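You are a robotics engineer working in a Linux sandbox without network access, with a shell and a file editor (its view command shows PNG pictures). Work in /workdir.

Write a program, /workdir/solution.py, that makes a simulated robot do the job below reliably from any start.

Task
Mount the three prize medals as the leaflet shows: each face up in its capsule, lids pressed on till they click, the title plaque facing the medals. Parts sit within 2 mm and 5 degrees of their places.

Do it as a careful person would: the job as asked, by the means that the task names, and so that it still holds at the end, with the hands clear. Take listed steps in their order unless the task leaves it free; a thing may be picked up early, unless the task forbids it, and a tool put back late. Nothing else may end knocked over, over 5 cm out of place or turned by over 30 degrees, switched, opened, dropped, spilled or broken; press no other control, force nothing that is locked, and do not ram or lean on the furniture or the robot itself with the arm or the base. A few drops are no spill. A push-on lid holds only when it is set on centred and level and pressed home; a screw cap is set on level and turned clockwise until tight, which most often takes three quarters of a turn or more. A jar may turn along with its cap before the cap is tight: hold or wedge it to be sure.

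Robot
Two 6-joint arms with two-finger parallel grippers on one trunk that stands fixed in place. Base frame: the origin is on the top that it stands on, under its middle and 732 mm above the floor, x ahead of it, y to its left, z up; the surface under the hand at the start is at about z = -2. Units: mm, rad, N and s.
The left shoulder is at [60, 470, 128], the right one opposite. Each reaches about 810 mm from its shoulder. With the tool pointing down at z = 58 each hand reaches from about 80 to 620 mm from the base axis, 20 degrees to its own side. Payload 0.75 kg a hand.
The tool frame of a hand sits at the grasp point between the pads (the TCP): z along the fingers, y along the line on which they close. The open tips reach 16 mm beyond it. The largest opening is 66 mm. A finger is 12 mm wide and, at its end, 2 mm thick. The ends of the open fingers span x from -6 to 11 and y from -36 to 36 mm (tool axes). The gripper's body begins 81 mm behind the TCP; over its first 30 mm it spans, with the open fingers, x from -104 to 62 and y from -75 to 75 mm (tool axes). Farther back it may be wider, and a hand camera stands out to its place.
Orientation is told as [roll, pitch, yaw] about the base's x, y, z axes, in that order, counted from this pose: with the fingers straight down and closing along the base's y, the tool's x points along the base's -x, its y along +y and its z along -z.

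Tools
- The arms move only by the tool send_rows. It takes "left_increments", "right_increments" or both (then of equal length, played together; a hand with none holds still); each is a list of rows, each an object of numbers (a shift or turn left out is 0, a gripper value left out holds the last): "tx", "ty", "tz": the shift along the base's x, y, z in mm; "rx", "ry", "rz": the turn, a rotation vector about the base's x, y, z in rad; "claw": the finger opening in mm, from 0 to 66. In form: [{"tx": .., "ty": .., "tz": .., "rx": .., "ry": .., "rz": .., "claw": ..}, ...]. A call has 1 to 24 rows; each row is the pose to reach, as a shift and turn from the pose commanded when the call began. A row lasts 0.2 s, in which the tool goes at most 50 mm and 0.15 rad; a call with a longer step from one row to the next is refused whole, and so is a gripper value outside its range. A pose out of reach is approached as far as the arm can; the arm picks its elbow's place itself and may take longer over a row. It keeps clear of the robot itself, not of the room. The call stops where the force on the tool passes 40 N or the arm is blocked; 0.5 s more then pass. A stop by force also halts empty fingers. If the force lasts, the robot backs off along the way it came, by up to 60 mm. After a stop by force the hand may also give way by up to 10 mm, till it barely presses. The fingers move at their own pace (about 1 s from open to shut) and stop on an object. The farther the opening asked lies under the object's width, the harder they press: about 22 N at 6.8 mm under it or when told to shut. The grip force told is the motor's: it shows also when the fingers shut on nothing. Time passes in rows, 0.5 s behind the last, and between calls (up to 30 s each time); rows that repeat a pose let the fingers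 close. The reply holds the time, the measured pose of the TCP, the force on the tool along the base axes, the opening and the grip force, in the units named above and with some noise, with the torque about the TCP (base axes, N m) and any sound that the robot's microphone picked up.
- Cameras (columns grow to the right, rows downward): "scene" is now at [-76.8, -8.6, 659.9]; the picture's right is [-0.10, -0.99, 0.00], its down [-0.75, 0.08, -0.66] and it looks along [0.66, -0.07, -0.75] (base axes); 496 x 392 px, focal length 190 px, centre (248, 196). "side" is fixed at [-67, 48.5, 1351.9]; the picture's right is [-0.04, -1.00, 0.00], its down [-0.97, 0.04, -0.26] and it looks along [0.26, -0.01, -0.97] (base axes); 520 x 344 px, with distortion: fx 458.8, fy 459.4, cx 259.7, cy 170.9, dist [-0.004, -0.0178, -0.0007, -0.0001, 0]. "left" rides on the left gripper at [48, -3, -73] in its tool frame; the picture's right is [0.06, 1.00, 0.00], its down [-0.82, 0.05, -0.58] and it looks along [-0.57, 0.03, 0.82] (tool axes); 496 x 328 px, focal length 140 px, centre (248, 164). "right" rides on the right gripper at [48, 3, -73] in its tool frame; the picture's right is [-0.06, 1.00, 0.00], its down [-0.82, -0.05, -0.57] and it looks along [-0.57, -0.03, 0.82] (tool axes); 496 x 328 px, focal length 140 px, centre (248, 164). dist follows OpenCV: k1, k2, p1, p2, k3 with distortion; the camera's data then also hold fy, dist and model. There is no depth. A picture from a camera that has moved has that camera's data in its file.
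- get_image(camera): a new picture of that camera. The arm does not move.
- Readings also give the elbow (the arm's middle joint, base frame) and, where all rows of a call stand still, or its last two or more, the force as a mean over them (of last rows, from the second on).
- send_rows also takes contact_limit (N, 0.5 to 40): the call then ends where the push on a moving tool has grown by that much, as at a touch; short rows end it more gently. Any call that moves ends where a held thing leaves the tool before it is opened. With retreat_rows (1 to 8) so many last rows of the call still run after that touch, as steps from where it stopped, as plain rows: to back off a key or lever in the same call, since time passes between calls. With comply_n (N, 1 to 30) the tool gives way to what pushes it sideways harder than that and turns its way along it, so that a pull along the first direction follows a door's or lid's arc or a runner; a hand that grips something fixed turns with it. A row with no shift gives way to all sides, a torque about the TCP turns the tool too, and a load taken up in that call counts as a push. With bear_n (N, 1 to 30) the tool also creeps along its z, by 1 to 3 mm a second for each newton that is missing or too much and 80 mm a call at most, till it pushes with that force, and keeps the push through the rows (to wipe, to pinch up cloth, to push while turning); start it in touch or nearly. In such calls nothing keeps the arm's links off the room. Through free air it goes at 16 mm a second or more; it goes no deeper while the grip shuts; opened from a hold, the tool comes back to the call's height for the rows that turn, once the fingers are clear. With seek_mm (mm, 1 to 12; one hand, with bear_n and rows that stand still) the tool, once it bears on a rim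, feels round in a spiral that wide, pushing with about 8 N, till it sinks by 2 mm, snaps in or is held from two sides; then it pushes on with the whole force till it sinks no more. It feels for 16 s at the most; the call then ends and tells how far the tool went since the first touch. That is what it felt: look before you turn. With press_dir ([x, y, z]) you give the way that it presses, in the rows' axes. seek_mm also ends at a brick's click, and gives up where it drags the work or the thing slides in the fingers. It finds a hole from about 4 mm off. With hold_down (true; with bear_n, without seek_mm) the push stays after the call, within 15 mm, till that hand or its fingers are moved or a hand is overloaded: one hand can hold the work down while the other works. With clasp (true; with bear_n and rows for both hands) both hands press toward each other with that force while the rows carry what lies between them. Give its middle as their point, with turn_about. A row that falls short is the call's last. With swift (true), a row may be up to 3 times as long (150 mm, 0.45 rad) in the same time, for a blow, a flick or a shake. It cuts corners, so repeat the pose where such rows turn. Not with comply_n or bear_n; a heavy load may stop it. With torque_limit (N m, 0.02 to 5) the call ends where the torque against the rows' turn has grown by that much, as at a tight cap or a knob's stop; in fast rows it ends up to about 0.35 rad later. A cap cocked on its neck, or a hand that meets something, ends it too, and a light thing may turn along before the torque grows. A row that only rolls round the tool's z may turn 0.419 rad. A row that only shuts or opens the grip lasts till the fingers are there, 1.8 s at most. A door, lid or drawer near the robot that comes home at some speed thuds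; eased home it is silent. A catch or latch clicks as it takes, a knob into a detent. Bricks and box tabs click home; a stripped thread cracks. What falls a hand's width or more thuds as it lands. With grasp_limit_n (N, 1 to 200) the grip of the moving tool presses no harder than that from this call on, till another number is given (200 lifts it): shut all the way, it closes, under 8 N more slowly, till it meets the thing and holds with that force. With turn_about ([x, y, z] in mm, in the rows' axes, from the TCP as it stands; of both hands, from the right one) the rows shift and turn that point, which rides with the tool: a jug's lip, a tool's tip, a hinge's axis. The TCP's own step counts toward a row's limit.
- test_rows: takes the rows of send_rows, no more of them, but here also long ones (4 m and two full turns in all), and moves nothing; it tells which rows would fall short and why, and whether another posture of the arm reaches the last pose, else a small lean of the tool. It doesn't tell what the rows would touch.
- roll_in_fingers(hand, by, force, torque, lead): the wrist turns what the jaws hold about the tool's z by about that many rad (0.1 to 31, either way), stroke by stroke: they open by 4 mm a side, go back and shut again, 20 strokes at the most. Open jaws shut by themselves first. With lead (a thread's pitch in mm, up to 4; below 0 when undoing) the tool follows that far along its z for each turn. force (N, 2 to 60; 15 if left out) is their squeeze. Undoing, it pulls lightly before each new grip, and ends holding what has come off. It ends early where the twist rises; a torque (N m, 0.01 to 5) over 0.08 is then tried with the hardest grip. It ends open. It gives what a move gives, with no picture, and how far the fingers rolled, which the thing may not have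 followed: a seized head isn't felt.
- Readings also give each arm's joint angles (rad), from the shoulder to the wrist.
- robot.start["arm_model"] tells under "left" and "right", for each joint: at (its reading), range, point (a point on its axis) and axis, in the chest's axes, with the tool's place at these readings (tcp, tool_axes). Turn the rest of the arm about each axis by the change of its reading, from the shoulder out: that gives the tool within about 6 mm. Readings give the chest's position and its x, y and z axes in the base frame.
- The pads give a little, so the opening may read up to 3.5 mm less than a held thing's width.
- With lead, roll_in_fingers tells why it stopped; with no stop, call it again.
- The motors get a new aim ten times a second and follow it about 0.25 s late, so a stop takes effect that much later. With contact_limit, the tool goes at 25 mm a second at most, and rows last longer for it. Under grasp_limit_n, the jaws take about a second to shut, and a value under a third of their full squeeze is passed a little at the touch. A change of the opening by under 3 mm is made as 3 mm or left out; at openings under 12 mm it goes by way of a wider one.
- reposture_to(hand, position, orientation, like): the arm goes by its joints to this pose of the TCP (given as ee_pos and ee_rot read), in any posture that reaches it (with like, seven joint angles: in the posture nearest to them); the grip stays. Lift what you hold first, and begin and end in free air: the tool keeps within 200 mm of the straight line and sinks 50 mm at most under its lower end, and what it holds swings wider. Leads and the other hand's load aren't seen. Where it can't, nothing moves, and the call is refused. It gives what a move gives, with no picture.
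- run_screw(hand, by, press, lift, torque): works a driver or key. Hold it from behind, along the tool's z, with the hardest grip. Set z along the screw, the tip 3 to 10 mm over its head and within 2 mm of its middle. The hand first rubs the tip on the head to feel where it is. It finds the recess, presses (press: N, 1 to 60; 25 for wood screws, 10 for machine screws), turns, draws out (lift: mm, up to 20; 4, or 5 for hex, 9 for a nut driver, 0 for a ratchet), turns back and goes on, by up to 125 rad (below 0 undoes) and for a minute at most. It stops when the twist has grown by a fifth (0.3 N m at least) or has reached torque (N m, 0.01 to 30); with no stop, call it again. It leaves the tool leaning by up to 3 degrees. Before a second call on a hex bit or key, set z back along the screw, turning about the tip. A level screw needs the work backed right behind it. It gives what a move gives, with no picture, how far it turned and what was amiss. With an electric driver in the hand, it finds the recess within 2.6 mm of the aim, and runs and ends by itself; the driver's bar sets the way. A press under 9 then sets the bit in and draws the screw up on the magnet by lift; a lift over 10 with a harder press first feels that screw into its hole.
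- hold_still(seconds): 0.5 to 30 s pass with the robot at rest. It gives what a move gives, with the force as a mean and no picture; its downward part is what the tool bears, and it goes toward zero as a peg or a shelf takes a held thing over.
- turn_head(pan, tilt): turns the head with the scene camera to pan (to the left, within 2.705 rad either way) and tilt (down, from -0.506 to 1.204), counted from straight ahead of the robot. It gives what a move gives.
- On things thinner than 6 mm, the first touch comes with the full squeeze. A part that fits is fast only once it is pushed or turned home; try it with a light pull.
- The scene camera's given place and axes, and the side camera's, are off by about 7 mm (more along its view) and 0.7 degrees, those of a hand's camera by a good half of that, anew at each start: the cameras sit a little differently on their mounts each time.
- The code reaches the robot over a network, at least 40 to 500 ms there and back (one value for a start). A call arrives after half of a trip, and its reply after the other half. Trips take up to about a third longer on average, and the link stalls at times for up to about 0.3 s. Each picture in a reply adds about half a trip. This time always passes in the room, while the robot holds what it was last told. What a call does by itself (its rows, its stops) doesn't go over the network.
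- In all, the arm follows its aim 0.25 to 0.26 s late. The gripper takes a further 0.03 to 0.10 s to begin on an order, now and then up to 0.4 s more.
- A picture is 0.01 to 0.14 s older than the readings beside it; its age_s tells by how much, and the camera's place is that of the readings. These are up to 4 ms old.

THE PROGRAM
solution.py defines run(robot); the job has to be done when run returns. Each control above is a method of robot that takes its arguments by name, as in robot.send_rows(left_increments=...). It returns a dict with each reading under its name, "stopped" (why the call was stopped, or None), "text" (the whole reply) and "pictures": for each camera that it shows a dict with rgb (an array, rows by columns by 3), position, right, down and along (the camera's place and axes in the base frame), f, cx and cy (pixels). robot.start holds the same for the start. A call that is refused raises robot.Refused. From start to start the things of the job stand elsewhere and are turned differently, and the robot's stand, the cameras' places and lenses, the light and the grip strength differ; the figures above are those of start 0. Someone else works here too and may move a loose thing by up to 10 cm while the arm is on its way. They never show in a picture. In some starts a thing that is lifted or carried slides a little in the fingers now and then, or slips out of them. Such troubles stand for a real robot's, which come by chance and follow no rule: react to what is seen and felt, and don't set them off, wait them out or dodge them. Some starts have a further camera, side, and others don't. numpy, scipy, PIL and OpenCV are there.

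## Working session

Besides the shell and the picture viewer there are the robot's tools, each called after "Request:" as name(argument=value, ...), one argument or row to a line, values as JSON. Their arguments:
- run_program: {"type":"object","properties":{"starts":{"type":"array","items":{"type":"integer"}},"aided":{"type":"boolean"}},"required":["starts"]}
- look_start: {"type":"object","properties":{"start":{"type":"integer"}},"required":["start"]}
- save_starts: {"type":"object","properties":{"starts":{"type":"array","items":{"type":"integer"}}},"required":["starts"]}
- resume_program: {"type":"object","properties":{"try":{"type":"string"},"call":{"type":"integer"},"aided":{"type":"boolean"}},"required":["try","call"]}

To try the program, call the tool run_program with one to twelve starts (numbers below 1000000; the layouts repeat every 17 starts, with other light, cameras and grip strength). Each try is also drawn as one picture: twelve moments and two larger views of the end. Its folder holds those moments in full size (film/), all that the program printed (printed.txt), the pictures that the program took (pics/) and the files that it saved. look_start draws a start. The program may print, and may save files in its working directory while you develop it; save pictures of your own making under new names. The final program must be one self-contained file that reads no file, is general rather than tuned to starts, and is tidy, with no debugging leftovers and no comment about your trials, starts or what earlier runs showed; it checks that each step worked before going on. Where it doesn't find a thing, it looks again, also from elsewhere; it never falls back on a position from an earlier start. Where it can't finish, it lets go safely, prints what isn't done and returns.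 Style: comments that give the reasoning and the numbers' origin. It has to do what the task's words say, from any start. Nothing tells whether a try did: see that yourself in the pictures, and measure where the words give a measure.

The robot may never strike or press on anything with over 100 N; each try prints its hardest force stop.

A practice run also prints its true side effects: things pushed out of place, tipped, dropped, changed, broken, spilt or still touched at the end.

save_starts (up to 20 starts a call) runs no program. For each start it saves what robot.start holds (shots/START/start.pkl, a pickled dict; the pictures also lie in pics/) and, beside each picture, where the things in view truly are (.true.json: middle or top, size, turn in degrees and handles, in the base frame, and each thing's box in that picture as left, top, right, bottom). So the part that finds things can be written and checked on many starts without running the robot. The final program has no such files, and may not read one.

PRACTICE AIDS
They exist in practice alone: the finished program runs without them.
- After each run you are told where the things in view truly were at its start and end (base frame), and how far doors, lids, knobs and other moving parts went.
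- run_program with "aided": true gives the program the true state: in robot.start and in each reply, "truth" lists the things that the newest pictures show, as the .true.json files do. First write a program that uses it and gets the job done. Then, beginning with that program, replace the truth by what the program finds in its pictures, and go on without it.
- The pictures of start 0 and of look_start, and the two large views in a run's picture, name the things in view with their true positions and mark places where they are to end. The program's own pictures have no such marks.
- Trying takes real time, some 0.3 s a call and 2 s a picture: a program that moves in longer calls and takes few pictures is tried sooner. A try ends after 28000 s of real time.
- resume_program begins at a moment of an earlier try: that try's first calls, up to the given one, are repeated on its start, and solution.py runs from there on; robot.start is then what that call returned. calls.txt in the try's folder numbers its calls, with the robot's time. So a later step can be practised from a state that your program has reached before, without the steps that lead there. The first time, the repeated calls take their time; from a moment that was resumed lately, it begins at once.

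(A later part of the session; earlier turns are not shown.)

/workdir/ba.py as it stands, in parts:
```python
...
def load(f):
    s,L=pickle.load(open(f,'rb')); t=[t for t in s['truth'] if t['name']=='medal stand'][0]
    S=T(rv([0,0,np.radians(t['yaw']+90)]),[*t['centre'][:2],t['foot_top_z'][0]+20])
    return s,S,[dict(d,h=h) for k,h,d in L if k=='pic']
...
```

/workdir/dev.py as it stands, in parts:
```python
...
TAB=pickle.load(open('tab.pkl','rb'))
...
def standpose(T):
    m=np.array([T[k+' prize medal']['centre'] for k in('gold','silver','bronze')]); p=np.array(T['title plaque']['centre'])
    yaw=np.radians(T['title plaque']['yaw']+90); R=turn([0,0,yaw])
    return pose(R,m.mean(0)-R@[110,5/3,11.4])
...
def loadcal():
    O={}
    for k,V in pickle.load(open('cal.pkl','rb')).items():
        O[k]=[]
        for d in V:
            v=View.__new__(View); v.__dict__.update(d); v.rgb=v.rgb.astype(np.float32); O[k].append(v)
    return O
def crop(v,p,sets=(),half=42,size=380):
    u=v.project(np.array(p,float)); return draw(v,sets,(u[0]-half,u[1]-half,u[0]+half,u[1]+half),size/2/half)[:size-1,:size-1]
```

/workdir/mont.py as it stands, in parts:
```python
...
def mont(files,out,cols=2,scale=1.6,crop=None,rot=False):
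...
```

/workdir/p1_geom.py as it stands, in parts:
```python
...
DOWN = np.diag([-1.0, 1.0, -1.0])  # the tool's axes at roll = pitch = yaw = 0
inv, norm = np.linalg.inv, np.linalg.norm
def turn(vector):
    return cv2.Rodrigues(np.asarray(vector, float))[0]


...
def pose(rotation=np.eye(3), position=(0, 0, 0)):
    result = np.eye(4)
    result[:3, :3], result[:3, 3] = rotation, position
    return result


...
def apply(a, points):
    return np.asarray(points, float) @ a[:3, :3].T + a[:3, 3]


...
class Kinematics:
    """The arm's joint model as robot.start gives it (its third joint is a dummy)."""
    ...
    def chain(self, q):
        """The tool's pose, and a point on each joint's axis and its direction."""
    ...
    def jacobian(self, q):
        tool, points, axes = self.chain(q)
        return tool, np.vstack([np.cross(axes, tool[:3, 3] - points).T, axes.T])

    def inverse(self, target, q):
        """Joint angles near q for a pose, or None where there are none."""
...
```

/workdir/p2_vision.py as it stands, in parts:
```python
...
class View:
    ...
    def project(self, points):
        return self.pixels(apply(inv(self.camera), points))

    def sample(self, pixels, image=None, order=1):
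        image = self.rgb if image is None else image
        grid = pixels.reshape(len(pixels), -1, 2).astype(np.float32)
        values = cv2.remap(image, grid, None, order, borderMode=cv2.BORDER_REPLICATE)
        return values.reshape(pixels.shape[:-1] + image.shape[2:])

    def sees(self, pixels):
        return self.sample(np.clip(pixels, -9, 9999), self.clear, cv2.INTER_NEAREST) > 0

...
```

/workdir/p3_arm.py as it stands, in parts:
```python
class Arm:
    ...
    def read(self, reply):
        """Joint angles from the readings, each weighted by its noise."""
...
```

View /workdir/start0/pics/000_scene.png

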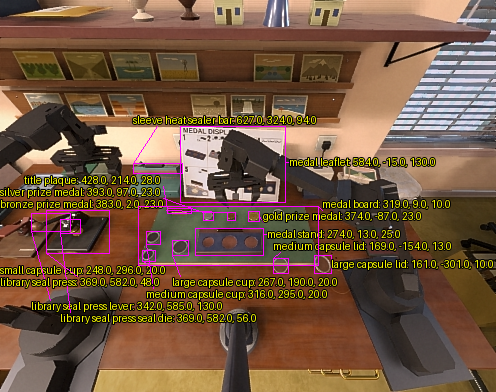

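View /workdir/start0/pics/000_side.png

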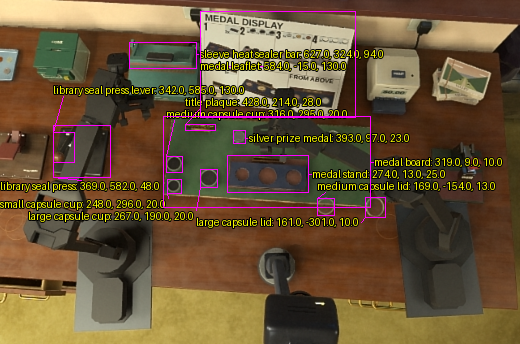

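```bash
cd /workdir && cat cal.py mont.py && ls runs runs/015* && python3 - <<'E'
exec(open('dev.py').read())
print(TAB[0].keys())
for k,v in TAB[0].items(): print(k, {a:b for a,b in v.items() if a not in('box','name')})
for L in range(17):
    T=TAB[L]; S=standpose(T); Si=inv(S)
    print('L',L,'sh',apply(Si,[60,470,128])[:2].round(),apply(Si,[60,-470,128])[:2].round(), ' | '.join('%s%s %s t%d'%(s[0],k[0],apply(Si,T[f'{s} capsule {k}']['centre']).round().astype(int),T[f'{s} capsule {k}']['tilt']) for k in('cup','lid') for s in('small','medium','large') if f'{s} capsule {k}' in T), 'pl',apply(Si,T['title plaque']['centre']).round())
E
```

```text
exec(open('dev.py').read())
import time
OUT={}
for f in sorted(glob.glob('runs/00[79]*/log.pkl')):
    s,L=pickle.load(open(f,'rb')); S,_=find_stand(View(s['pictures']['scene'])); St=standpose(layout(f))
    for h in('left','right'):
        a=Arm(Fake(s),h); a.base=inv(S); V=[]
        for k,hh,d in L:
            if k=='pic' and hh==h: a.read(d['r']); v=a.tag(View(d['p'])); v.name=d['tag']; V.append(v)
        F=a.fit_mount([v for v in V if v.width>65][:4]); t=time.time(); o=[]
        for v in V:
            p=a.tool(v.q); ok=a.locate(v); o.append('%d/%.2f(%.1f)'%(v.fit.hits,v.fit.share,norm(gap(p,v.tool)[:3])))
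        print(f[5:16],h,'%.2f'%F.share,a.state[6:9],a.state[:6]*57.3,gap(St,inv(a.frame(a.state)))[:3],'%.1fs'%(time.time()-t)); print('    ',' '.join(o[:16]))
        OUT[f,h]=V
pickle.dump({k:[dict(v.__dict__,fit=None,rgb=v.rgb.astype(np.uint8)) for v in V] for k,V in OUT.items()},open('cal.pkl','wb'))
import sys
from PIL import Image, ImageDraw
def mont(files,out,cols=2,scale=1.6,crop=None,rot=False):
    ims=[Image.open(f).convert('RGB') if isinstance(f,str) else Image.fromarray(f) for f in files]
    if crop: ims=[i.crop(crop) for i in ims]
    if rot: ims=[i.rotate(180) for i in ims]
    ims=[i.resize((int(i.width*scale),int(i.height*scale)),Image.BICUBIC) for i in ims]
    w=max(i.width for i in ims);h=max(i.height for i in ims)
    W=Image.new('RGB',(w*cols,h*((len(ims)+cols-1)//cols)))
    for k,i in enumerate(ims):
        W.paste(i,(k%cols*w,k//cols*h))
        ImageDraw.Draw(W).text((k%cols*w+3,k//cols*h+3),files[k].split('/')[-1] if isinstance(files[k],str) else str(k),fill=(255,255,0))
    W.save(out)
if __name__=='__main__':
    mont(sys.argv[4:],sys.argv[1],int(sys.argv[2]),float(sys.argv[3]))
runs:
002_start7
003_start0
004_start1
006_start0
006_start3
007_start0
007_start3
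008_start1
009_start1
009_start15
009_start9
010_start1
011_start0
012_start0
013_start0
014_start0
015_start0

runs/015_start0:
calls.txt
film
film.png
log.pkl
notes.txt
pics
printed.txt
solution.py
dict_keys(['small capsule cup', 'bronze prize medal', 'large capsule cup', 'gold prize medal', 'medium capsule cup', 'silver prize medal', 'title plaque', 'large capsule lid', 'medium capsule lid', 'medal stand', 'medal board', 'library seal press lever', 'library seal press seal die', 'sleeve heat sealer bar', 'medal leaflet', 'library seal press', 'small capsule lid', 'postage printer print key', 'numbering press knob', 'postage printer', 'postcard bundle', 'numbering press'])
small capsule cup {'centre': [248.0, 296.0, 20.0], 'size': [38.0, 38.0, 17.0], 'yaw': -15.0, 'tilt': 0, 'foot_top_z': [12.0, 29.0]}
bronze prize medal {'centre': [383.0, 2.0, 23.0], 'size': [32.0, 32.0, 5.0], 'yaw': -96.0, 'tilt': 0, 'foot_top_z': [21.0, 26.0]}
large capsule cup {'centre': [267.0, 190.0, 20.0], 'size': [52.0, 52.0, 17.0], 'yaw': -96.0, 'tilt': 0, 'foot_top_z': [12.0, 29.0]}
gold prize medal {'centre': [374.0, -87.0, 23.0], 'size': [46.0, 46.0, 5.0], 'yaw': -96.0, 'tilt': 0, 'foot_top_z': [21.0, 26.0]}
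medium capsule cup {'centre': [316.0, 295.0, 20.0], 'size': [45.0, 45.0, 17.0], 'yaw': -161.0, 'tilt': 0, 'foot_top_z': [12.0, 29.0]}
silver prize medal {'centre': [393.0, 97.0, 23.0], 'size': [39.0, 39.0, 5.0], 'yaw': -96.0, 'tilt': 0, 'foot_top_z': [21.0, 26.0]}
title plaque {'centre': [428.0, 214.0, 28.0], 'size': [89.0, 4.0, 32.0], 'yaw': -96.0, 'tilt': 0, 'foot_top_z': [12.0, 44.0]}
large capsule lid {'centre': [161.0, -301.0, 10.0], 'size': [58.0, 58.0, 9.0], 'yaw': -45.0, 'tilt': 16, 'foot_top_z': [-4.0, 23.0]}
medium capsule lid {'centre': [169.0, -154.0, 13.0], 'size': [51.0, 51.0, 9.0], 'yaw': -169.0, 'tilt': 27, 'foot_top_z': [-5.0, 31.0]}
medal stand {'centre': [274.0, 13.0, 25.0], 'size': [236.0, 100.0, 26.0], 'yaw': -96.0, 'tilt': 0, 'foot_top_z': [12.0, 38.0]}
medal board {'centre': [319.0, 9.0, 10.0], 'size': [620.0, 250.0, 24.0], 'yaw': -96.0, 'tilt': 0, 'foot_top_z': [-2.0, 22.0]}
library seal press lever {'centre': [342.0, 585.0, 130.0], 'handles': [[317.0, 587.0, 165.0]], 'moves': 'turns', 'axis': [-0.1, -0.99, 0.0], 'pivot': [399.0, 579.0, 88.0], 'now': -0.0, 'shut_open': [0.0, 26.0]}
library seal press seal die {'centre': [369.0, 582.0, 56.0], 'moves': 'slides', 'axis': [0.0, 0.0, -1.0], 'now': -0.0, 'shut_open': [0.0, 16.0]}
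sleeve heat sealer bar {'centre': [627.0, 324.0, 94.0], 'handles': [[629.0, 323.0, 114.0]], 'moves': 'turns', 'axis': [-0.1, -0.99, 0.0], 'pivot': [688.0, 317.0, 64.0], 'now': -0.0, 'shut_open': [0.0, 24.0]}
medal leaflet {'centre': [584.0, -15.0, 130.0], 'size': [420.0, 193.0, 265.0], 'yaw': -100.0, 'tilt': 0, 'foot_top_z': [-2.0, 263.0]}
library seal press {'centre': [369.0, 582.0, 48.0], 'size': [152.0, 150.0, 100.0], 'yaw': -96.0, 'tilt': 0, 'foot_top_z': [-2.0, 98.0]}
small capsule lid {'centre': [381.0, -193.0, 16.0], 'size': [44.0, 44.0, 9.0], 'yaw': 84.0, 'tilt': 0, 'foot_top_z': [12.0, 21.0]}
postage printer print key {'centre': [531.0, -380.0, 128.0], 'handles': [[531.0, -380.0, 130.0]], 'moves': 'slides', 'axis': [0.0, 0.0, -1.0], 'now': -0.0, 'shut_open': [0.0, 3.0]}
numbering press knob {'centre': [244.0, -562.0, 73.0], 'handles': [[256.0, -563.0, 133.0]], 'moves': 'turns', 'axis': [-0.1, -0.99, 0.0], 'pivot': [310.0, -568.0, 73.0], 'now': -0.0, 'shut_open': [0.0, 18.0]}
postage printer {'centre': [543.0, -381.0, 60.0], 'size': [132.0, 175.0, 125.0], 'yaw': -96.0, 'tilt': 0, 'foot_top_z': [-2.0, 123.0]}
postcard bundle {'centre': [533.0, -597.0, 31.0], 'size': [140.0, 90.0, 22.0], 'yaw': -89.0, 'tilt': 0, 'foot_top_z': [20.0, 42.0]}
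numbering press {'centre': [248.0, -562.0, 41.0], 'size': [152.0, 165.0, 86.0], 'yaw': -96.0, 'tilt': 0, 'foot_top_z': [-2.0, 84.0]}
L 0 sh [-260.  431.] [-162. -504.] sc [-55 278   8] t0 | mc [ 13 284   8] t0 | lc [-25 174   8] t0 | sl [ 128 -194    4] t0 | ml [ -87 -178    1] t27 | ll [ -79 -325   -2] t16 pl [132. 215.  16.]
L 1 sh [-220.  527.] [-187. -413.] sc [-98 272   1] t25 | mc [-19 320   4] t29 | lc [ 61 257   8] t0 | sl [  77 -167    4] t0 | ml [ -85 -180    2] t29 | ll [ -46 -321    1] t22 pl [133. 215.  16.]
L 2 sh [-228.  443.] [-162. -495.] sc [-47 258   8] t0 | mc [185 246   2] t23 | lc [ 39 277   8] t0 | sl [ 118 -225    4] t0 | ml [ -86 -186    1] t27 | ll [  -8 -316    2] t26 pl [131. 215.  15.]
L 3 sh [-156.  463.] [-238. -473.] sc [183 241   2] t32 | mc [ 97 305   8] t0 | lc [ 61 220   8] t0 | sl [ 137 -204    4] t0 | ml [  27 -318    1] t26 | ll [ -68 -304    1] t16 pl [134. 215.  16.]
L 4 sh [-222.  468.] [-205. -472.] sc [170 221   8] t0 | mc [ 50 270   8] t0 | lc [ 23 191   8] t0 | sl [ 135 -194    4] t0 | ml [ -97 -177   -2] t20 | ll [  -3 -306    4] t0 pl [135. 214.  15.]
L 5 sh [-230.  562.] [-230. -378.] sc [-58 289   8] t0 | mc [125 298   8] t0 | lc [-36 216   8] t0 | sl [ 102 -250    4] t0 | ml [ -24 -174    4] t0 | ll [ -45 -278    4] t0 pl [131. 215.  15.]
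L 6 sh [-268.  441.] [-186. -495.] sc [-20 213   8] t0 | mc [142 303   8] t0 | lc [ 49 281   8] t0 | sl [ 144 -199    4] t0 | ml [ -58 -169    4] t0 | ll [   4 -349  -10] t0 pl [135. 214.  16.]
L 7 sh [-179.  423.] [-245. -515.] sc [  2 289   8] t0 | mc [-99 -71   1] t21 | lc [-67 269   8] t0 | sl [ 123 -220    4] t0 | ml [  78 -303    4] t0 | ll [-112 -226  -10] t0 pl [132. 215.  16.]
L 8 sh [-286.  472.] [-172. -461.] sc [-24 298   8] t0 | mc [-100  277    1] t21 | lc [ 61 299   8] t0 | sl [ 111 -224    4] t0 | ml [ -10 -185    4] t0 | ll [ -41 -331   -2] t16 pl [132. 215.  15.]
L 9 sh [-169.  559.] [-185. -381.] sc [-50 284   8] t0 | mc [ 50 281   8] t0 | lc [ -3 197   8] t0 | sl [ 115 -163    4] t0 | ml [  53 -289    4] t0 | ll [ -34 -328   -2] t18 pl [133. 216.  15.]
L 10 sh [-189.  397.] [-222. -543.] sc [ -3 307   8] t0 | mc [ 71 329   1] t22 | lc [-46 165   8] t0 | sl [  98 -189    4] t0 | ml [ -84 -180    2] t30 | ll [ -31 -299    4] t0 pl [132. 215.  15.]
L 11 sh [-254.  443.] [-156. -492.] sc [-75 301   8] t0 | mc [ 84 300   8] t0 | lc [-21 222   8] t0 | sl [ 118 -223    4] t0 | ml [ -25 -172    4] t0 | ll [ -97 -273   -2] t17 pl [132. 215.  15.]
L 12 sh [-228.  513.] [-146. -423.] sc [-91 327  -6] t0 | mc [ 65 229   8] t0 | lc [ 45 317   5] t29 | sl [ 103 -238    4] t0 | ml [  11 -166    4] t0 | ll [ -75 -276    4] t0 pl [132. 215.  15.]
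L 13 sh [-212.  411.] [-163. -528.] sc [ -2 304   8] t0 | mc [ 76 279   8] t0 | lc [ 34 207   8] t0 | sl [  50 -182    4] t0 | ml [ -24 -172    4] t0 | ll [ -10 -296    4] t0 pl [133. 215.  15.]
L 14 sh [-240.  501.] [-126. -432.] sc [-96 263   1] t28 | mc [115 303   8] t0 | lc [  5 169   8] t0 | sl [  73 -174    4] t0 | ml [  73 -254    4] t0 | ll [ -74 -209    4] t0 pl [131. 215.  15.]
L 15 sh [-236.  508.] [-138. -427.] sc [125 318   4] t44 | mc [ 55 243   8] t0 | lc [ 22 158   8] t0 | sl [ 104 -181    4] t0 | ml [ 114 -295    4] t0 | ll [ -63 -292    4] t12 pl [135. 215.  16.]
L 16 sh [-153.  437.] [-267. -496.] sc [-87 269   4] t42 | mc [ 67 303   8] t0 | lc [  3 190   8] t0 | sl [  96 -245    4] t0 | ml [  23 -183    4] t0 | ll [ -56 -278    4] t0 pl [134. 215.  16.]
```

```bash
cd /workdir && ls v | head -50; python3 - <<'E'
exec(open('dev.py').read())
C=loadcal()
for k,V in C.items():
    print(k,len(V))
    if '009_start1/' in k[0] or '007_start0' in k[0]:
        for i,v in enumerate(V): print('  ',i,v.name,v.camera[:3,3].round(), v.camera[:3,2], v.located)
E
```

```text
a.png
b.png
c.png
d.png
scene0.png
scenes.png
side0.png
sides.png
('runs/007_start0/log.pkl', 'left') 24
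   0 cal [-49.  86. 139.] [ 0.34 -0.07 -0.94] True
   1 cal [-15. -27. 149.] [ 0.58  0.34 -0.74] True
   2 cal [-40.  20. 176.] [ 0.53  0.32 -0.78] True
   3 cal [-23.  51. 182.] [ 0.39  0.37 -0.84] True
   4 cal [-33.  88. 138.] [ 0.69 -0.07 -0.72] True
   5 cal [ 19.  68. 194.] [ 0.34 -0.55 -0.76] True
   6 cal [  9. -16. 193.] [ 0.35  0.24 -0.91] True
   7 cal [-50.   4. 172.] [ 0.46  0.13 -0.88] True
   8 cal [-29. -28. 197.] [ 0.48  0.38 -0.79] True
   9 cal [ 36. -17. 151.] [ 0.34  0.39 -0.85] True
   10 cal [  7.  73. 188.] [ 0.58  0.31 -0.75] True
   11 cal [-13.  65. 151.] [ 0.54  0.   -0.84] True
   12 cal [  4.  -2. 180.] [ 0.34 -0.05 -0.94] True
   13 cal [  1. -69. 190.] [ 0.4   0.47 -0.78] True
   14 cal [-34.  44. 162.] [ 0.38  0.09 -0.92] True
   15 cal [-55.  64. 187.] [ 0.51 -0.42 -0.75] True
   16 cal [ 18. -43. 167.] [ 0.31  0.27 -0.91] True
   17 cal [ 19. 120. 153.] [ 0.17 -0.32 -0.93] True
   18 loc [ 23. 121. 152.] [ 0.17 -0.31 -0.93] True
   19 loc [ 24. 120. 148.] [ 0.17 -0.32 -0.93] True
   20 loc [ 23. 124. 149.] [ 0.18 -0.32 -0.93] True
   21 loc [ 23. 125. 154.] [ 0.18 -0.33 -0.93] True
   22 loc [ 19. 125. 154.] [ 0.18 -0.31 -0.93] True
   23 loc [ 18. 122. 150.] [ 0.16 -0.3  -0.94] True
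('runs/007_start0/log.pkl', 'right') 24
   0 cal [  5. -47. 142.] [ 0.34 -0.22 -0.91] True
   1 cal [ 10. -54. 175.] [ 0.25  0.61 -0.75] True
   2 cal [ 13. -87. 204.] [ 0.51 -0.11 -0.85] True
   3 cal [-27. -30. 151.] [ 0.45 -0.18 -0.87] True
   4 cal [ 27. -83. 223.] [ 0.15  0.41 -0.9 ] True
   5 cal [  4. -77. 154.] [ 0.46  0.34 -0.82] True
   6 cal [-32.  19. 210.] [ 0.6  -0.02 -0.8 ] True
   7 cal [  6. -82. 181.] [ 0.34  0.34 -0.88] True
   8 cal [-70.  14. 192.] [ 0.68 -0.06 -0.73] True
   9 cal [ -25. -120.  172.] [ 0.51  0.44 -0.74] True
   10 cal [-19. -87. 152.] [ 0.47  0.1  -0.88] True
   11 cal [-33.  42. 178.] [ 0.35 -0.18 -0.92] True
   12 cal [  2. -48. 228.] [ 0.21  0.35 -0.91] True
   13 cal [-12. -35. 210.] [ 0.44  0.07 -0.9 ] True
   14 cal [  49. -137.  195.] [ 0.21  0.63 -0.75] True
   15 cal [-42. -10. 207.] [ 0.42  0.43 -0.8 ] True
   16 cal [ -8. -17. 221.] [ 0.44 -0.25 -0.86] True
   17 cal [-38. -24. 155.] [ 0.31  0.21 -0.93] True
   18 loc [-34. -23. 155.] [ 0.31  0.21 -0.93] True
   19 loc [-34. -24. 151.] [ 0.3   0.2  -0.93] True
   20 loc [-35. -19. 151.] [ 0.31  0.21 -0.93] True
   21 loc [-34. -19. 155.] [ 0.32  0.21 -0.92] True
   22 loc [-40. -19. 156.] [ 0.3   0.21 -0.93] True
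   23 loc [-38. -24. 153.] [ 0.31  0.21 -0.93] True
('runs/007_start3/log.pkl', 'left') 24
('runs/007_start3/log.pkl', 'right') 24
('runs/009_start1/log.pkl', 'left') 14
   0 survey [102. 230. 272.] [ 0.56  0.02 -0.83] True
   1 survey [ 11. 202. 268.] [ 0.58  0.01 -0.81] True
   2 survey [-90. 202. 278.] [ 0.59  0.   -0.81] True
   3 stand [-11. 133. 176.] [ 0.36 -0.44 -0.82] True
   4 stand [ -2.  91. 176.] [ 0.38  0.13 -0.91] True
   5 small capsule cup [-102.  292.  169.] [ 0.27 -0.52 -0.81] True
   6 small capsule cup [-116.  318.  130.] [ 0.26 -0.53 -0.81] True
   7 large capsule cup [ 47. 276. 174.] [ 0.43 -0.39 -0.82] True
   8 large capsule cup [ 27. 294. 137.] [ 0.43 -0.4  -0.81] True
   9 medium capsule cup [-30. 335. 172.] [ 0.42 -0.42 -0.81] True
   10 medium capsule cup [-51. 358. 133.] [ 0.41 -0.42 -0.81] True
   11 silver prize medal [ 95. 116. 177.] [ 0.36 -0.44 -0.82] True
   12 title plaque [120. 230. 182.] [ 0.44 -0.37 -0.82] True
   13 title plaque [ 97. 250. 144.] [ 0.44 -0.37 -0.82] True
('runs/009_start1/log.pkl', 'right') 13
   0 survey [ 106. -224.  259.] [ 0.54 -0.01 -0.84] True
   1 survey [  18. -197.  262.] [ 0.53  0.02 -0.85] True
   2 survey [ -83. -198.  272.] [ 0.52  0.02 -0.85] True
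   3 stand [  -9. -124.  166.] [ 0.35  0.45 -0.83] True
   4 stand [  8. -90. 169.] [ 0.32 -0.11 -0.94] True
   5 bronze prize medal [103. -13. 168.] [ 0.31  0.47 -0.83] True
   6 gold prize medal [102. -99. 168.] [ 0.38  0.43 -0.82] True
   7 small capsule lid [  66. -174.  164.] [ 0.42  0.4  -0.81] True
   8 small capsule lid [  44. -195.  124.] [ 0.43  0.39 -0.82] True
   9 large capsule lid [ -59. -321.  160.] [ 0.49  0.33 -0.81] True
   10 large capsule lid [ -58. -320.  117.] [ 0.49  0.31 -0.82] True
   11 medium capsule lid [ -97. -191.  158.] [ 0.23  0.52 -0.82] True
   12 medium capsule lid [-107. -216.  122.] [ 0.24  0.53 -0.81] True
('runs/009_start15/log.pkl', 'left') 14
('runs/009_start15/log.pkl', 'right') 13
('runs/009_start9/log.pkl', 'left') 14
('runs/009_start9/log.pkl', 'right') 13
```

```bash
cd /workdir && python3 - <<'E'
exec(open('dev.py').read())
C=loadcal()
ims=[]
for s in (1,9):
    V=C['runs/009_start%d/log.pkl'%s,'left']
    for i in (12,13): ims.append(crop(V[i],(133,215,16),half=80,size=520))
V=C['runs/007_start0/log.pkl','left']
for i in (17,9): ims.append(crop(V[i],(40,0,26),half=80,size=520))
mont(ims,'v/a.png',3,1)
V=C['runs/009_start1/log.pkl','left']; W=C['runs/009_start1/log.pkl','right']
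mont([v.rgb.astype(np.uint8) for v in V[:3]+W[:3]],'v/b.png',3,1.1)
E
```

```text
(no output)
```

View /workdir/v/a.png

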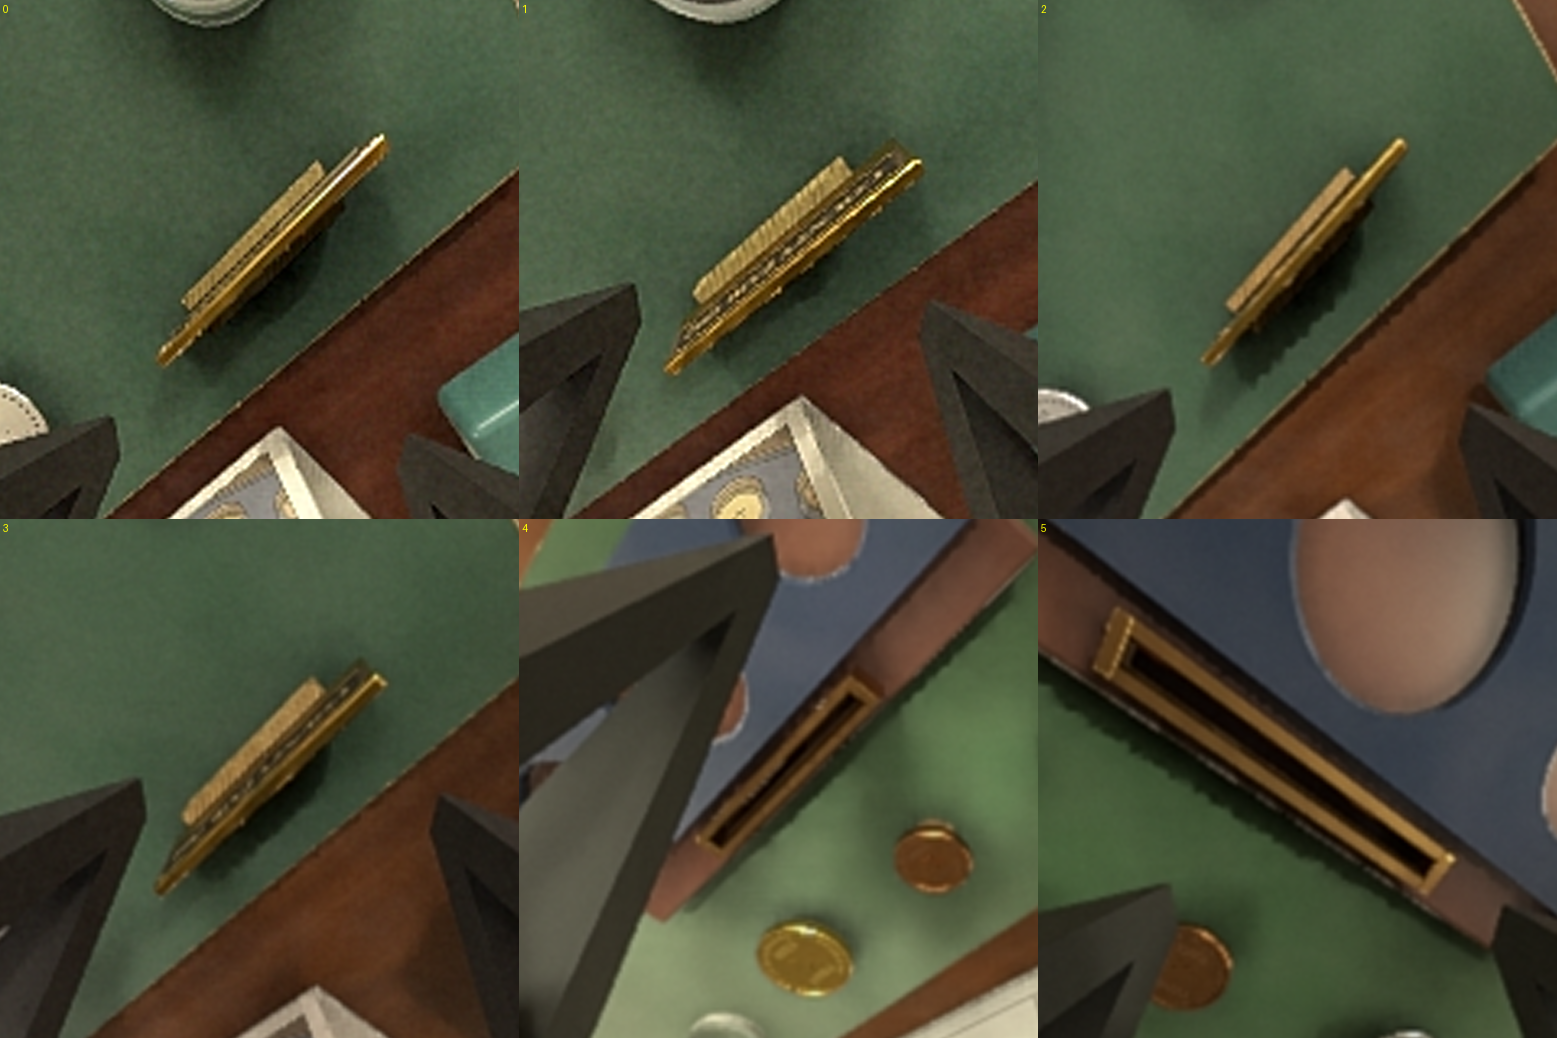

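View /workdir/v/b.png

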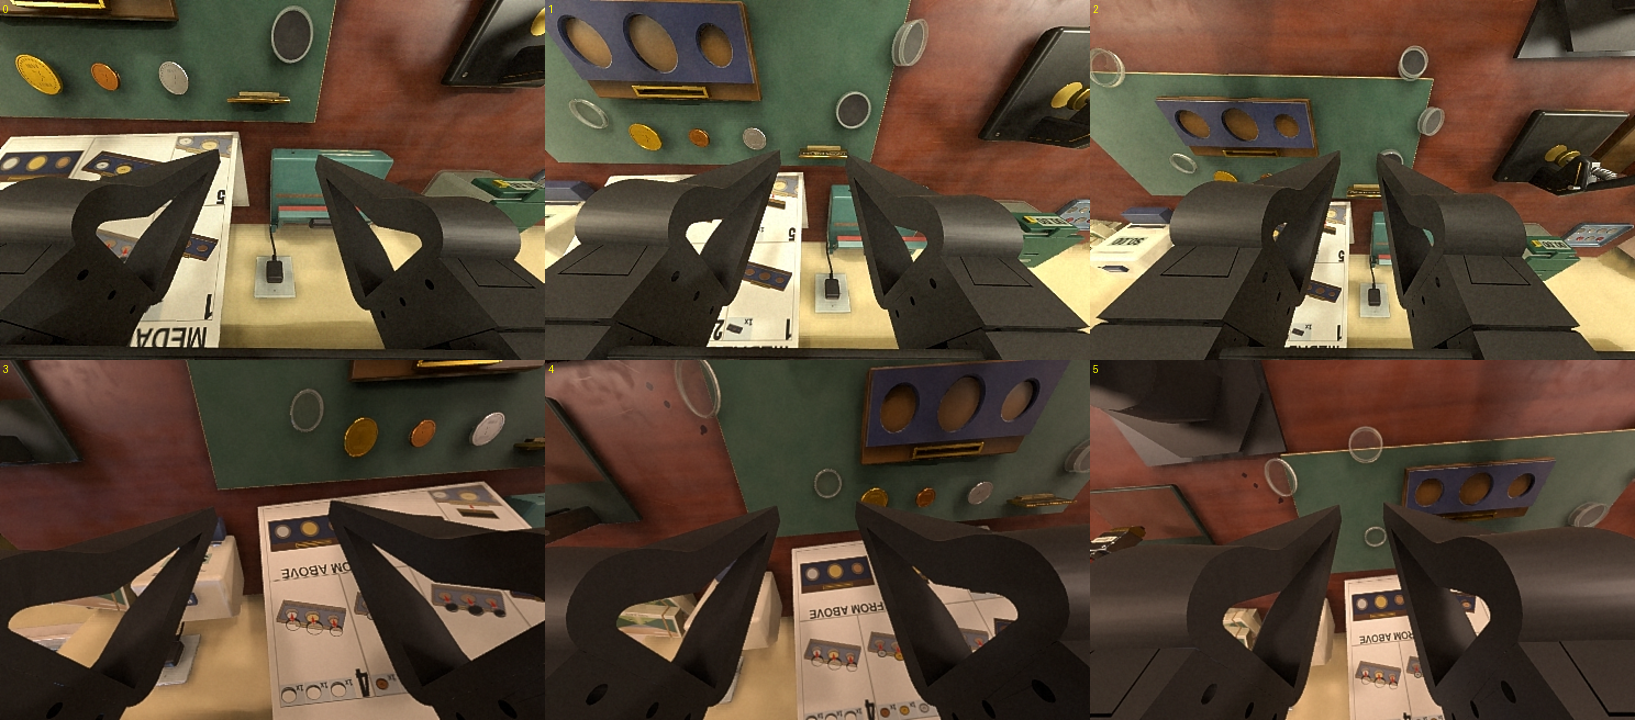

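```bash
cd /workdir && cat >> dev.py <<'E'
def rect(v,o,a,b,na,nb,k=8,grid=10):
    A,B=np.meshgrid(np.arange(na*k)/k,np.arange(nb*k)/k); P=np.array(o)+A[...,None]*np.array(a)+B[...,None]*np.array(b)
    return np.clip(v.sample(v.project(P),order=cv2.INTER_CUBIC),0,255)
E
python3 - <<'E'
exec(open('dev.py').read())
C=loadcal(); ims=[]
from scipy.ndimage import gaussian_filter
for key in [k for k in C if '007' in k[0]]:
    V=[v for v in C[key] if v.name=='cal']
    st=[]
    for v in V:
        P=np.array([[x,y,26] for x in(34,46) for y in np.linspace(-52,52,9)])
        if v.sees(v.project(P)).all(): st.append(rect(v,(25,-60,26),(0,1,0),(1,0,0),120,30,6))
    print(key,len(st)); m=np.median(st,0); ims.append(np.clip(m*1.6,0,255).astype(np.uint8)); ims.append(np.clip(st[0]*1.6,0,255).astype(np.uint8))
    r=np.log(m+10)@np.array([.6,.4,-.3]); 
    p=r[:,120:600].mean(1); d=np.gradient(p); print(' x edges',[(round(25+i/6,1),round(d[i]*6,2)) for i in range(1,179) if abs(d[i])>abs(d[i-1]) and abs(d[i])>=abs(d[i+1]) and abs(d[i])>.008])
    p=r[80:100].mean(0); d=np.gradient(gaussian_filter(p,2)); print(' y edges',[(round(-60+i/6,1),round(d[i]*6,2)) for i in range(1,719) if abs(d[i])>abs(d[i-1]) and abs(d[i])>=abs(d[i+1]) and abs(d[i])>.01])
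mont(ims,'v/a.png',2,1)
E
```

```text
('runs/007_start0/log.pkl', 'left') 9
 x edges [(25.2, np.float64(-0.08)), (26.2, np.float64(-0.14)), (27.7, np.float64(-0.07)), (28.3, np.float64(0.1)), (31.3, np.float64(0.16)), (32.3, np.float64(0.21)), (35.8, np.float64(-0.28)), (36.7, np.float64(-0.36)), (37.5, np.float64(0.06)), (39.3, np.float64(0.1)), (40.3, np.float64(0.13)), (41.2, np.float64(0.18)), (41.8, np.float64(0.17)), (42.3, np.float64(0.17)), (44.8, np.float64(-0.11)), (45.3, np.float64(-0.14)), (46.0, np.float64(-0.22)), (48.2, np.float64(0.05))]
 y edges [(-49.7, np.float64(0.07)), (-48.8, np.float64(0.08)), (-43.8, np.float64(-0.21)), (42.0, np.float64(-0.08)), (43.7, np.float64(0.29)), (50.0, np.float64(-0.09))]
('runs/007_start0/log.pkl', 'right') 9
 x edges [(26.5, np.float64(-0.21)), (26.8, np.float64(-0.21)), (27.8, np.float64(0.11)), (28.5, np.float64(0.08)), (29.3, np.float64(0.14)), (30.3, np.float64(0.15)), (31.2, np.float64(0.21)), (31.8, np.float64(0.28)), (36.0, np.float64(-0.37)), (36.5, np.float64(-0.41)), (37.5, np.float64(-0.14)), (38.0, np.float64(-0.09)), (39.0, np.float64(0.12)), (39.8, np.float64(0.2)), (40.5, np.float64(0.19)), (41.3, np.float64(0.24)), (44.7, np.float64(-0.13)), (45.3, np.float64(-0.22)), (46.2, np.float64(-0.2)), (47.3, np.float64(-0.22)), (50.3, np.float64(0.06)), (51.0, np.float64(0.09)), (52.0, np.float64(0.12)), (53.8, np.float64(0.05))]
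 y edges [(-51.2, np.float64(0.09)), (-49.0, np.float64(0.14)), (-44.7, np.float64(-0.2)), (44.2, np.float64(0.2)), (49.0, np.float64(-0.08))]
('runs/007_start3/log.pkl', 'left') 8
 x edges [(26.0, np.float64(-0.16)), (26.8, np.float64(-0.09)), (28.2, np.float64(0.12)), (30.3, np.float64(0.21)), (31.7, np.float64(0.17)), (36.3, np.float64(-0.48)), (38.3, np.float64(0.16)), (39.3, np.float64(0.16)), (40.8, np.float64(0.19)), (42.0, np.float64(0.08)), (45.5, np.float64(-0.24))]
 y edges [(-47.8, np.float64(0.06)), (-45.3, np.float64(-0.12)), (-44.2, np.float64(-0.24)), (43.8, np.float64(0.24)), (48.7, np.float64(-0.09))]
('runs/007_start3/log.pkl', 'right') 8
 x edges [(26.3, np.float64(-0.22)), (30.5, np.float64(0.24)), (31.3, np.float64(0.22)), (36.5, np.float64(-0.57)), (38.2, np.float64(0.38)), (40.7, np.float64(0.19)), (42.2, np.float64(0.09)), (45.5, np.float64(-0.23)), (46.0, np.float64(-0.24)), (51.3, np.float64(0.12))]
 y edges [(-49.7, np.float64(0.12)), (-44.3, np.float64(-0.25)), (41.3, np.float64(-0.13)), (43.8, np.float64(0.31)), (48.3, np.float64(-0.07))]
```

View /workdir/v/a.png

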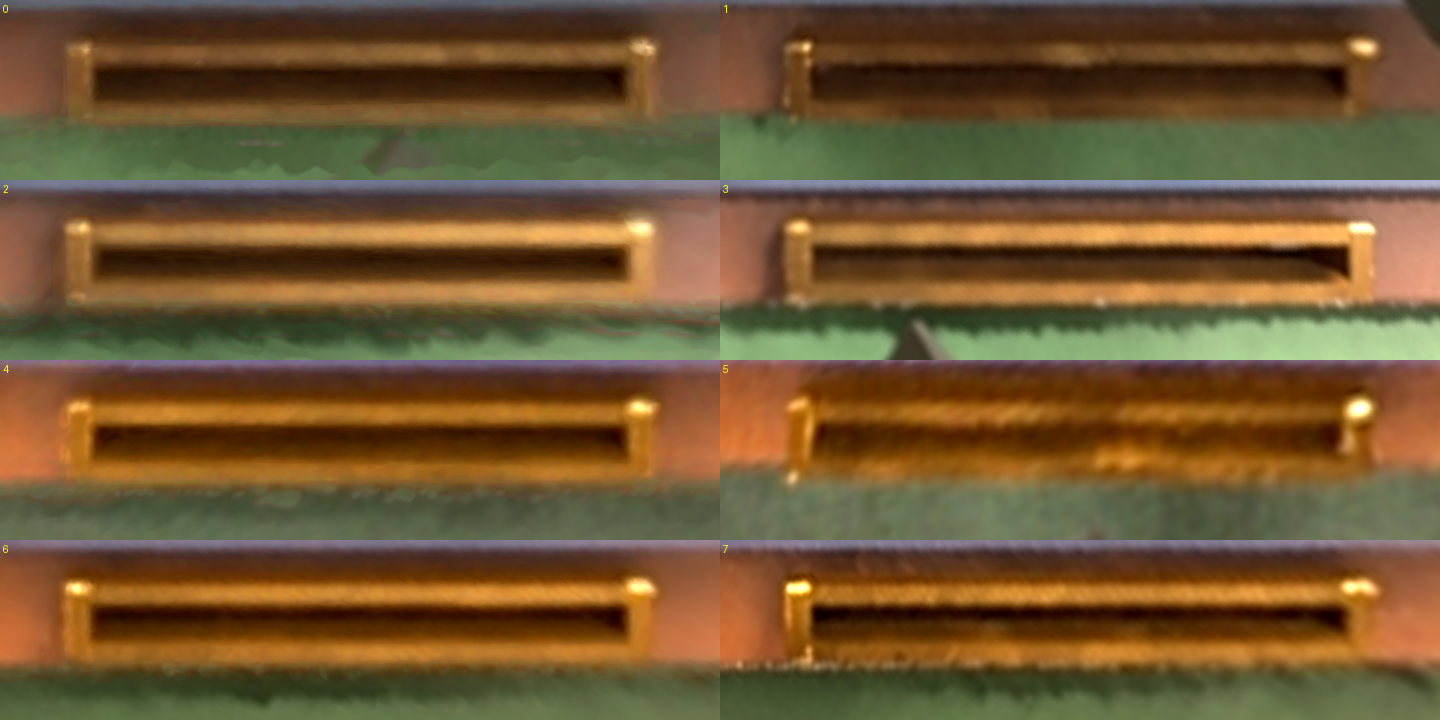

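```bash
cd /workdir
python3 - <<'E'
exec(open('dev.py').read())
s=pickle.load(open('shots/0/start.pkl','rb')); k=Kinematics(s,'left'); print(k.limits, k.zero, k.points, k.tool)
def hold(p,yaw,lean): return pose(turn((0,0,yaw))@turn((0,-lean,0))@DOWN,p)@pose(position=(-3.3,0,-15.5))
for r in (130,150,200,300,400,500,550,570,590):
  for lean in (0,.25):
    q=k.inverse(hold((60+r,470,35),0,lean),np.array([0,.3,1.2,0,1.6,0]))
    if q is None: print(r,lean,None); continue
    t,P,A=k.chain(q); J=k.jacobian(q)[1]; print(r,lean,q,'D %.0f'%norm(P[4]-P[1]),'dq per mm up (mrad)',np.linalg.solve(J,[0,0,1,0,0,0])*1e3)
for L in range(17):
    T=TAB[L]; Si=inv(standpose(T)); yaw=T['title plaque']['yaw']; o=[]
    for n in ('medal leaflet','sleeve heat sealer','postage printer','library seal press','numbering press'):
        if n in T: o.append('%s %s y%d'%(n[:7],apply(Si,T[n]['centre']).round().astype(int),T[n]['yaw']-yaw))
    if 'sleeve heat sealer bar' in T: o.append('bar %s'%apply(Si,T['sleeve heat sealer bar']['handles'][0]).round())
    print(L,*o)
E
```

```text
[[-3.05  3.05]
 [-1.82  1.22]
 [ 0.03  3.11]
 [-3.05  3.05]
 [-1.83  2.2 ]
 [-3.05  3.05]] [ 0.33 -0.06  1.55 -0.    1.68  0.33] [[ 60.1 470.1  80.1]
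 [ 60.1 470.1 128.1]
 [ 98.4 457.  431.3]
 [286.9 392.4 448.6]
 [381.1 360.1 457.3]
 [379.  360.9 352.6]] [[ -1.     0.    -0.02 377.2 ]
 [  0.     1.     0.01 361.6 ]
 [  0.02   0.01  -1.   257.6 ]
 [  0.     0.     0.     1.  ]]
130 0 [ 0.   -0.6   2.73  0.    1.01 -0.  ] D 181 dq per mm up (mrad) [-0.   -3.04 -2.34 -0.    5.37  0.  ]
130 0.25 [ 0.   -0.89  2.87 -0.    0.91 -0.  ] D 141 dq per mm up (mrad) [-0.   -2.87 -2.8   0.    5.67 -0.  ]
150 0 [ 0.   -0.51  2.68  0.    0.97 -0.  ] D 196 dq per mm up (mrad) [-0.   -3.   -2.17 -0.    5.18  0.  ]
150 0.25 [ 0.   -0.76  2.83 -0.    0.83 -0.  ] D 153 dq per mm up (mrad) [-0.   -3.15 -2.59 -0.    5.74  0.  ]
200 0 [ 0.   -0.31  2.53  0.    0.92 -0.  ] D 237 dq per mm up (mrad) [-0.   -2.75 -1.85 -0.    4.6   0.  ]
200 0.25 [ 0.   -0.51  2.7  -0.    0.7  -0.  ] D 190 dq per mm up (mrad) [-0.   -3.2  -2.13 -0.    5.34  0.  ]
300 0 [ 0.    0.01  2.2   0.    0.94 -0.  ] D 327 dq per mm up (mrad) [-0.   -2.13 -1.46 -0.    3.59  0.  ]
300 0.25 [ 0.   -0.14  2.39  0.    0.64 -0.  ] D 276 dq per mm up (mrad) [-0.   -2.54 -1.56 -0.    4.11  0.  ]
400 0 [ 0.    0.29  1.8   0.    1.05 -0.  ] D 421 dq per mm up (mrad) [ 0.   -1.62 -1.33 -0.    2.95  0.  ]
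400 0.25 [ 0.    0.15  2.03  0.    0.71 -0.  ] D 369 dq per mm up (mrad) [-0.   -1.93 -1.31 -0.    3.25  0.  ]
500 0 [ 0.    0.6   1.29  0.    1.26 -0.  ] D 518 dq per mm up (mrad) [ 0.   -1.14 -1.5  -0.    2.64  0.  ]
500 0.25 [ 0.    0.43  1.59  0.    0.87 -0.  ] D 465 dq per mm up (mrad) [-0.   -1.45 -1.29 -0.    2.74  0.  ]
550 0 [ 0.    0.8   0.92  0.    1.42 -0.  ] D 567 dq per mm up (mrad) [ 0.   -0.73 -2.01 -0.    2.74  0.  ]
550 0.25 [ 0.    0.59  1.32  0.    0.98 -0.  ] D 513 dq per mm up (mrad) [-0.   -1.2  -1.41 -0.    2.61  0.  ]
570 0 [ 0.    0.91  0.71  0.    1.52 -0.  ] D 586 dq per mm up (mrad) [ 0.   -0.32 -2.72 -0.    3.04  0.  ]
570 0.25 [ 0.    0.66  1.19  0.    1.04 -0.  ] D 533 dq per mm up (mrad) [-0.   -1.08 -1.51 -0.    2.6   0.  ]
590 0 [ 0.    1.15  0.23  0.    1.76 -0.  ] D 606 dq per mm up (mrad) [  0.    15.91 -35.4    0.    19.49   0.  ]
590 0.25 [ 0.    0.74  1.04  0.    1.11 -0.  ] D 552 dq per mm up (mrad) [ 0.   -0.93 -1.69 -0.    2.63  0.  ]
0 medal l [312   4 118] y-4 postage [ 309 -365   48] y0 library [ 35 575  36] y0 numberi [  35 -575   29] y0 bar [321. 345. 102.]
1 postage [ 310 -364   48] y0 numberi [  36 -575   29] y0 bar [320. 346. 103.]
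2 postage [ 312 -363   48] y0 numberi [  38 -575   28] y0
3 medal l [316 -17 118] y3 sleeve  [311 344  24] y0 bar [324. 344. 102.]
4 sleeve  [311 343  23] y0 bar [324. 343. 102.]
5 sleeve  [305 346  23] y0 bar [318. 346. 102.]
6 medal l [306  -9 118] y-4
7 numberi [  35 -575   29] y0
8 medal l [308  -9 118] y5 library [ 34 574  35] y0
9 sleeve  [309 346  23] y0 postage [ 308 -365   48] y0 numberi [  33 -575   28] y0 bar [322. 345. 102.]
10 numberi [  37 -575   28] y0
11 medal l [288 -28 118] y0 bar [319. 346. 102.]
12 medal l [328 -68 118] y0 bar [320. 346. 102.]
13 numberi [  35 -575   28] y0
14 medal l [322  -6 118] y3 bar [320. 346. 102.]
15 medal l [292 -35 118] y1 bar [323. 344. 102.]
16 numberi [  32 -575   29] y0
```

```bash
cd /workdir && python3 - <<'E'
from mont import mont
import glob
f=sorted(glob.glob('runs/015_start0/film/*')); print(f)
mont([f[3],f[-1]],'v/a.png',2,1)
E
```

```text
['runs/015_start0/film/00_0s.png', 'runs/015_start0/film/01_16s.png', 'runs/015_start0/film/02_37s.png', 'runs/015_start0/film/03_51s.png', 'runs/015_start0/film/04_67s.png', 'runs/015_start0/film/05_79s.png', 'runs/015_start0/film/06_101s.png', 'runs/015_start0/film/07_114s.png', 'runs/015_start0/film/08_133s.png', 'runs/015_start0/film/09_150s.png', 'runs/015_start0/film/10_178s.png', 'runs/015_start0/film/11_190s.png']
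```

View /workdir/runs/015_start0/film.png

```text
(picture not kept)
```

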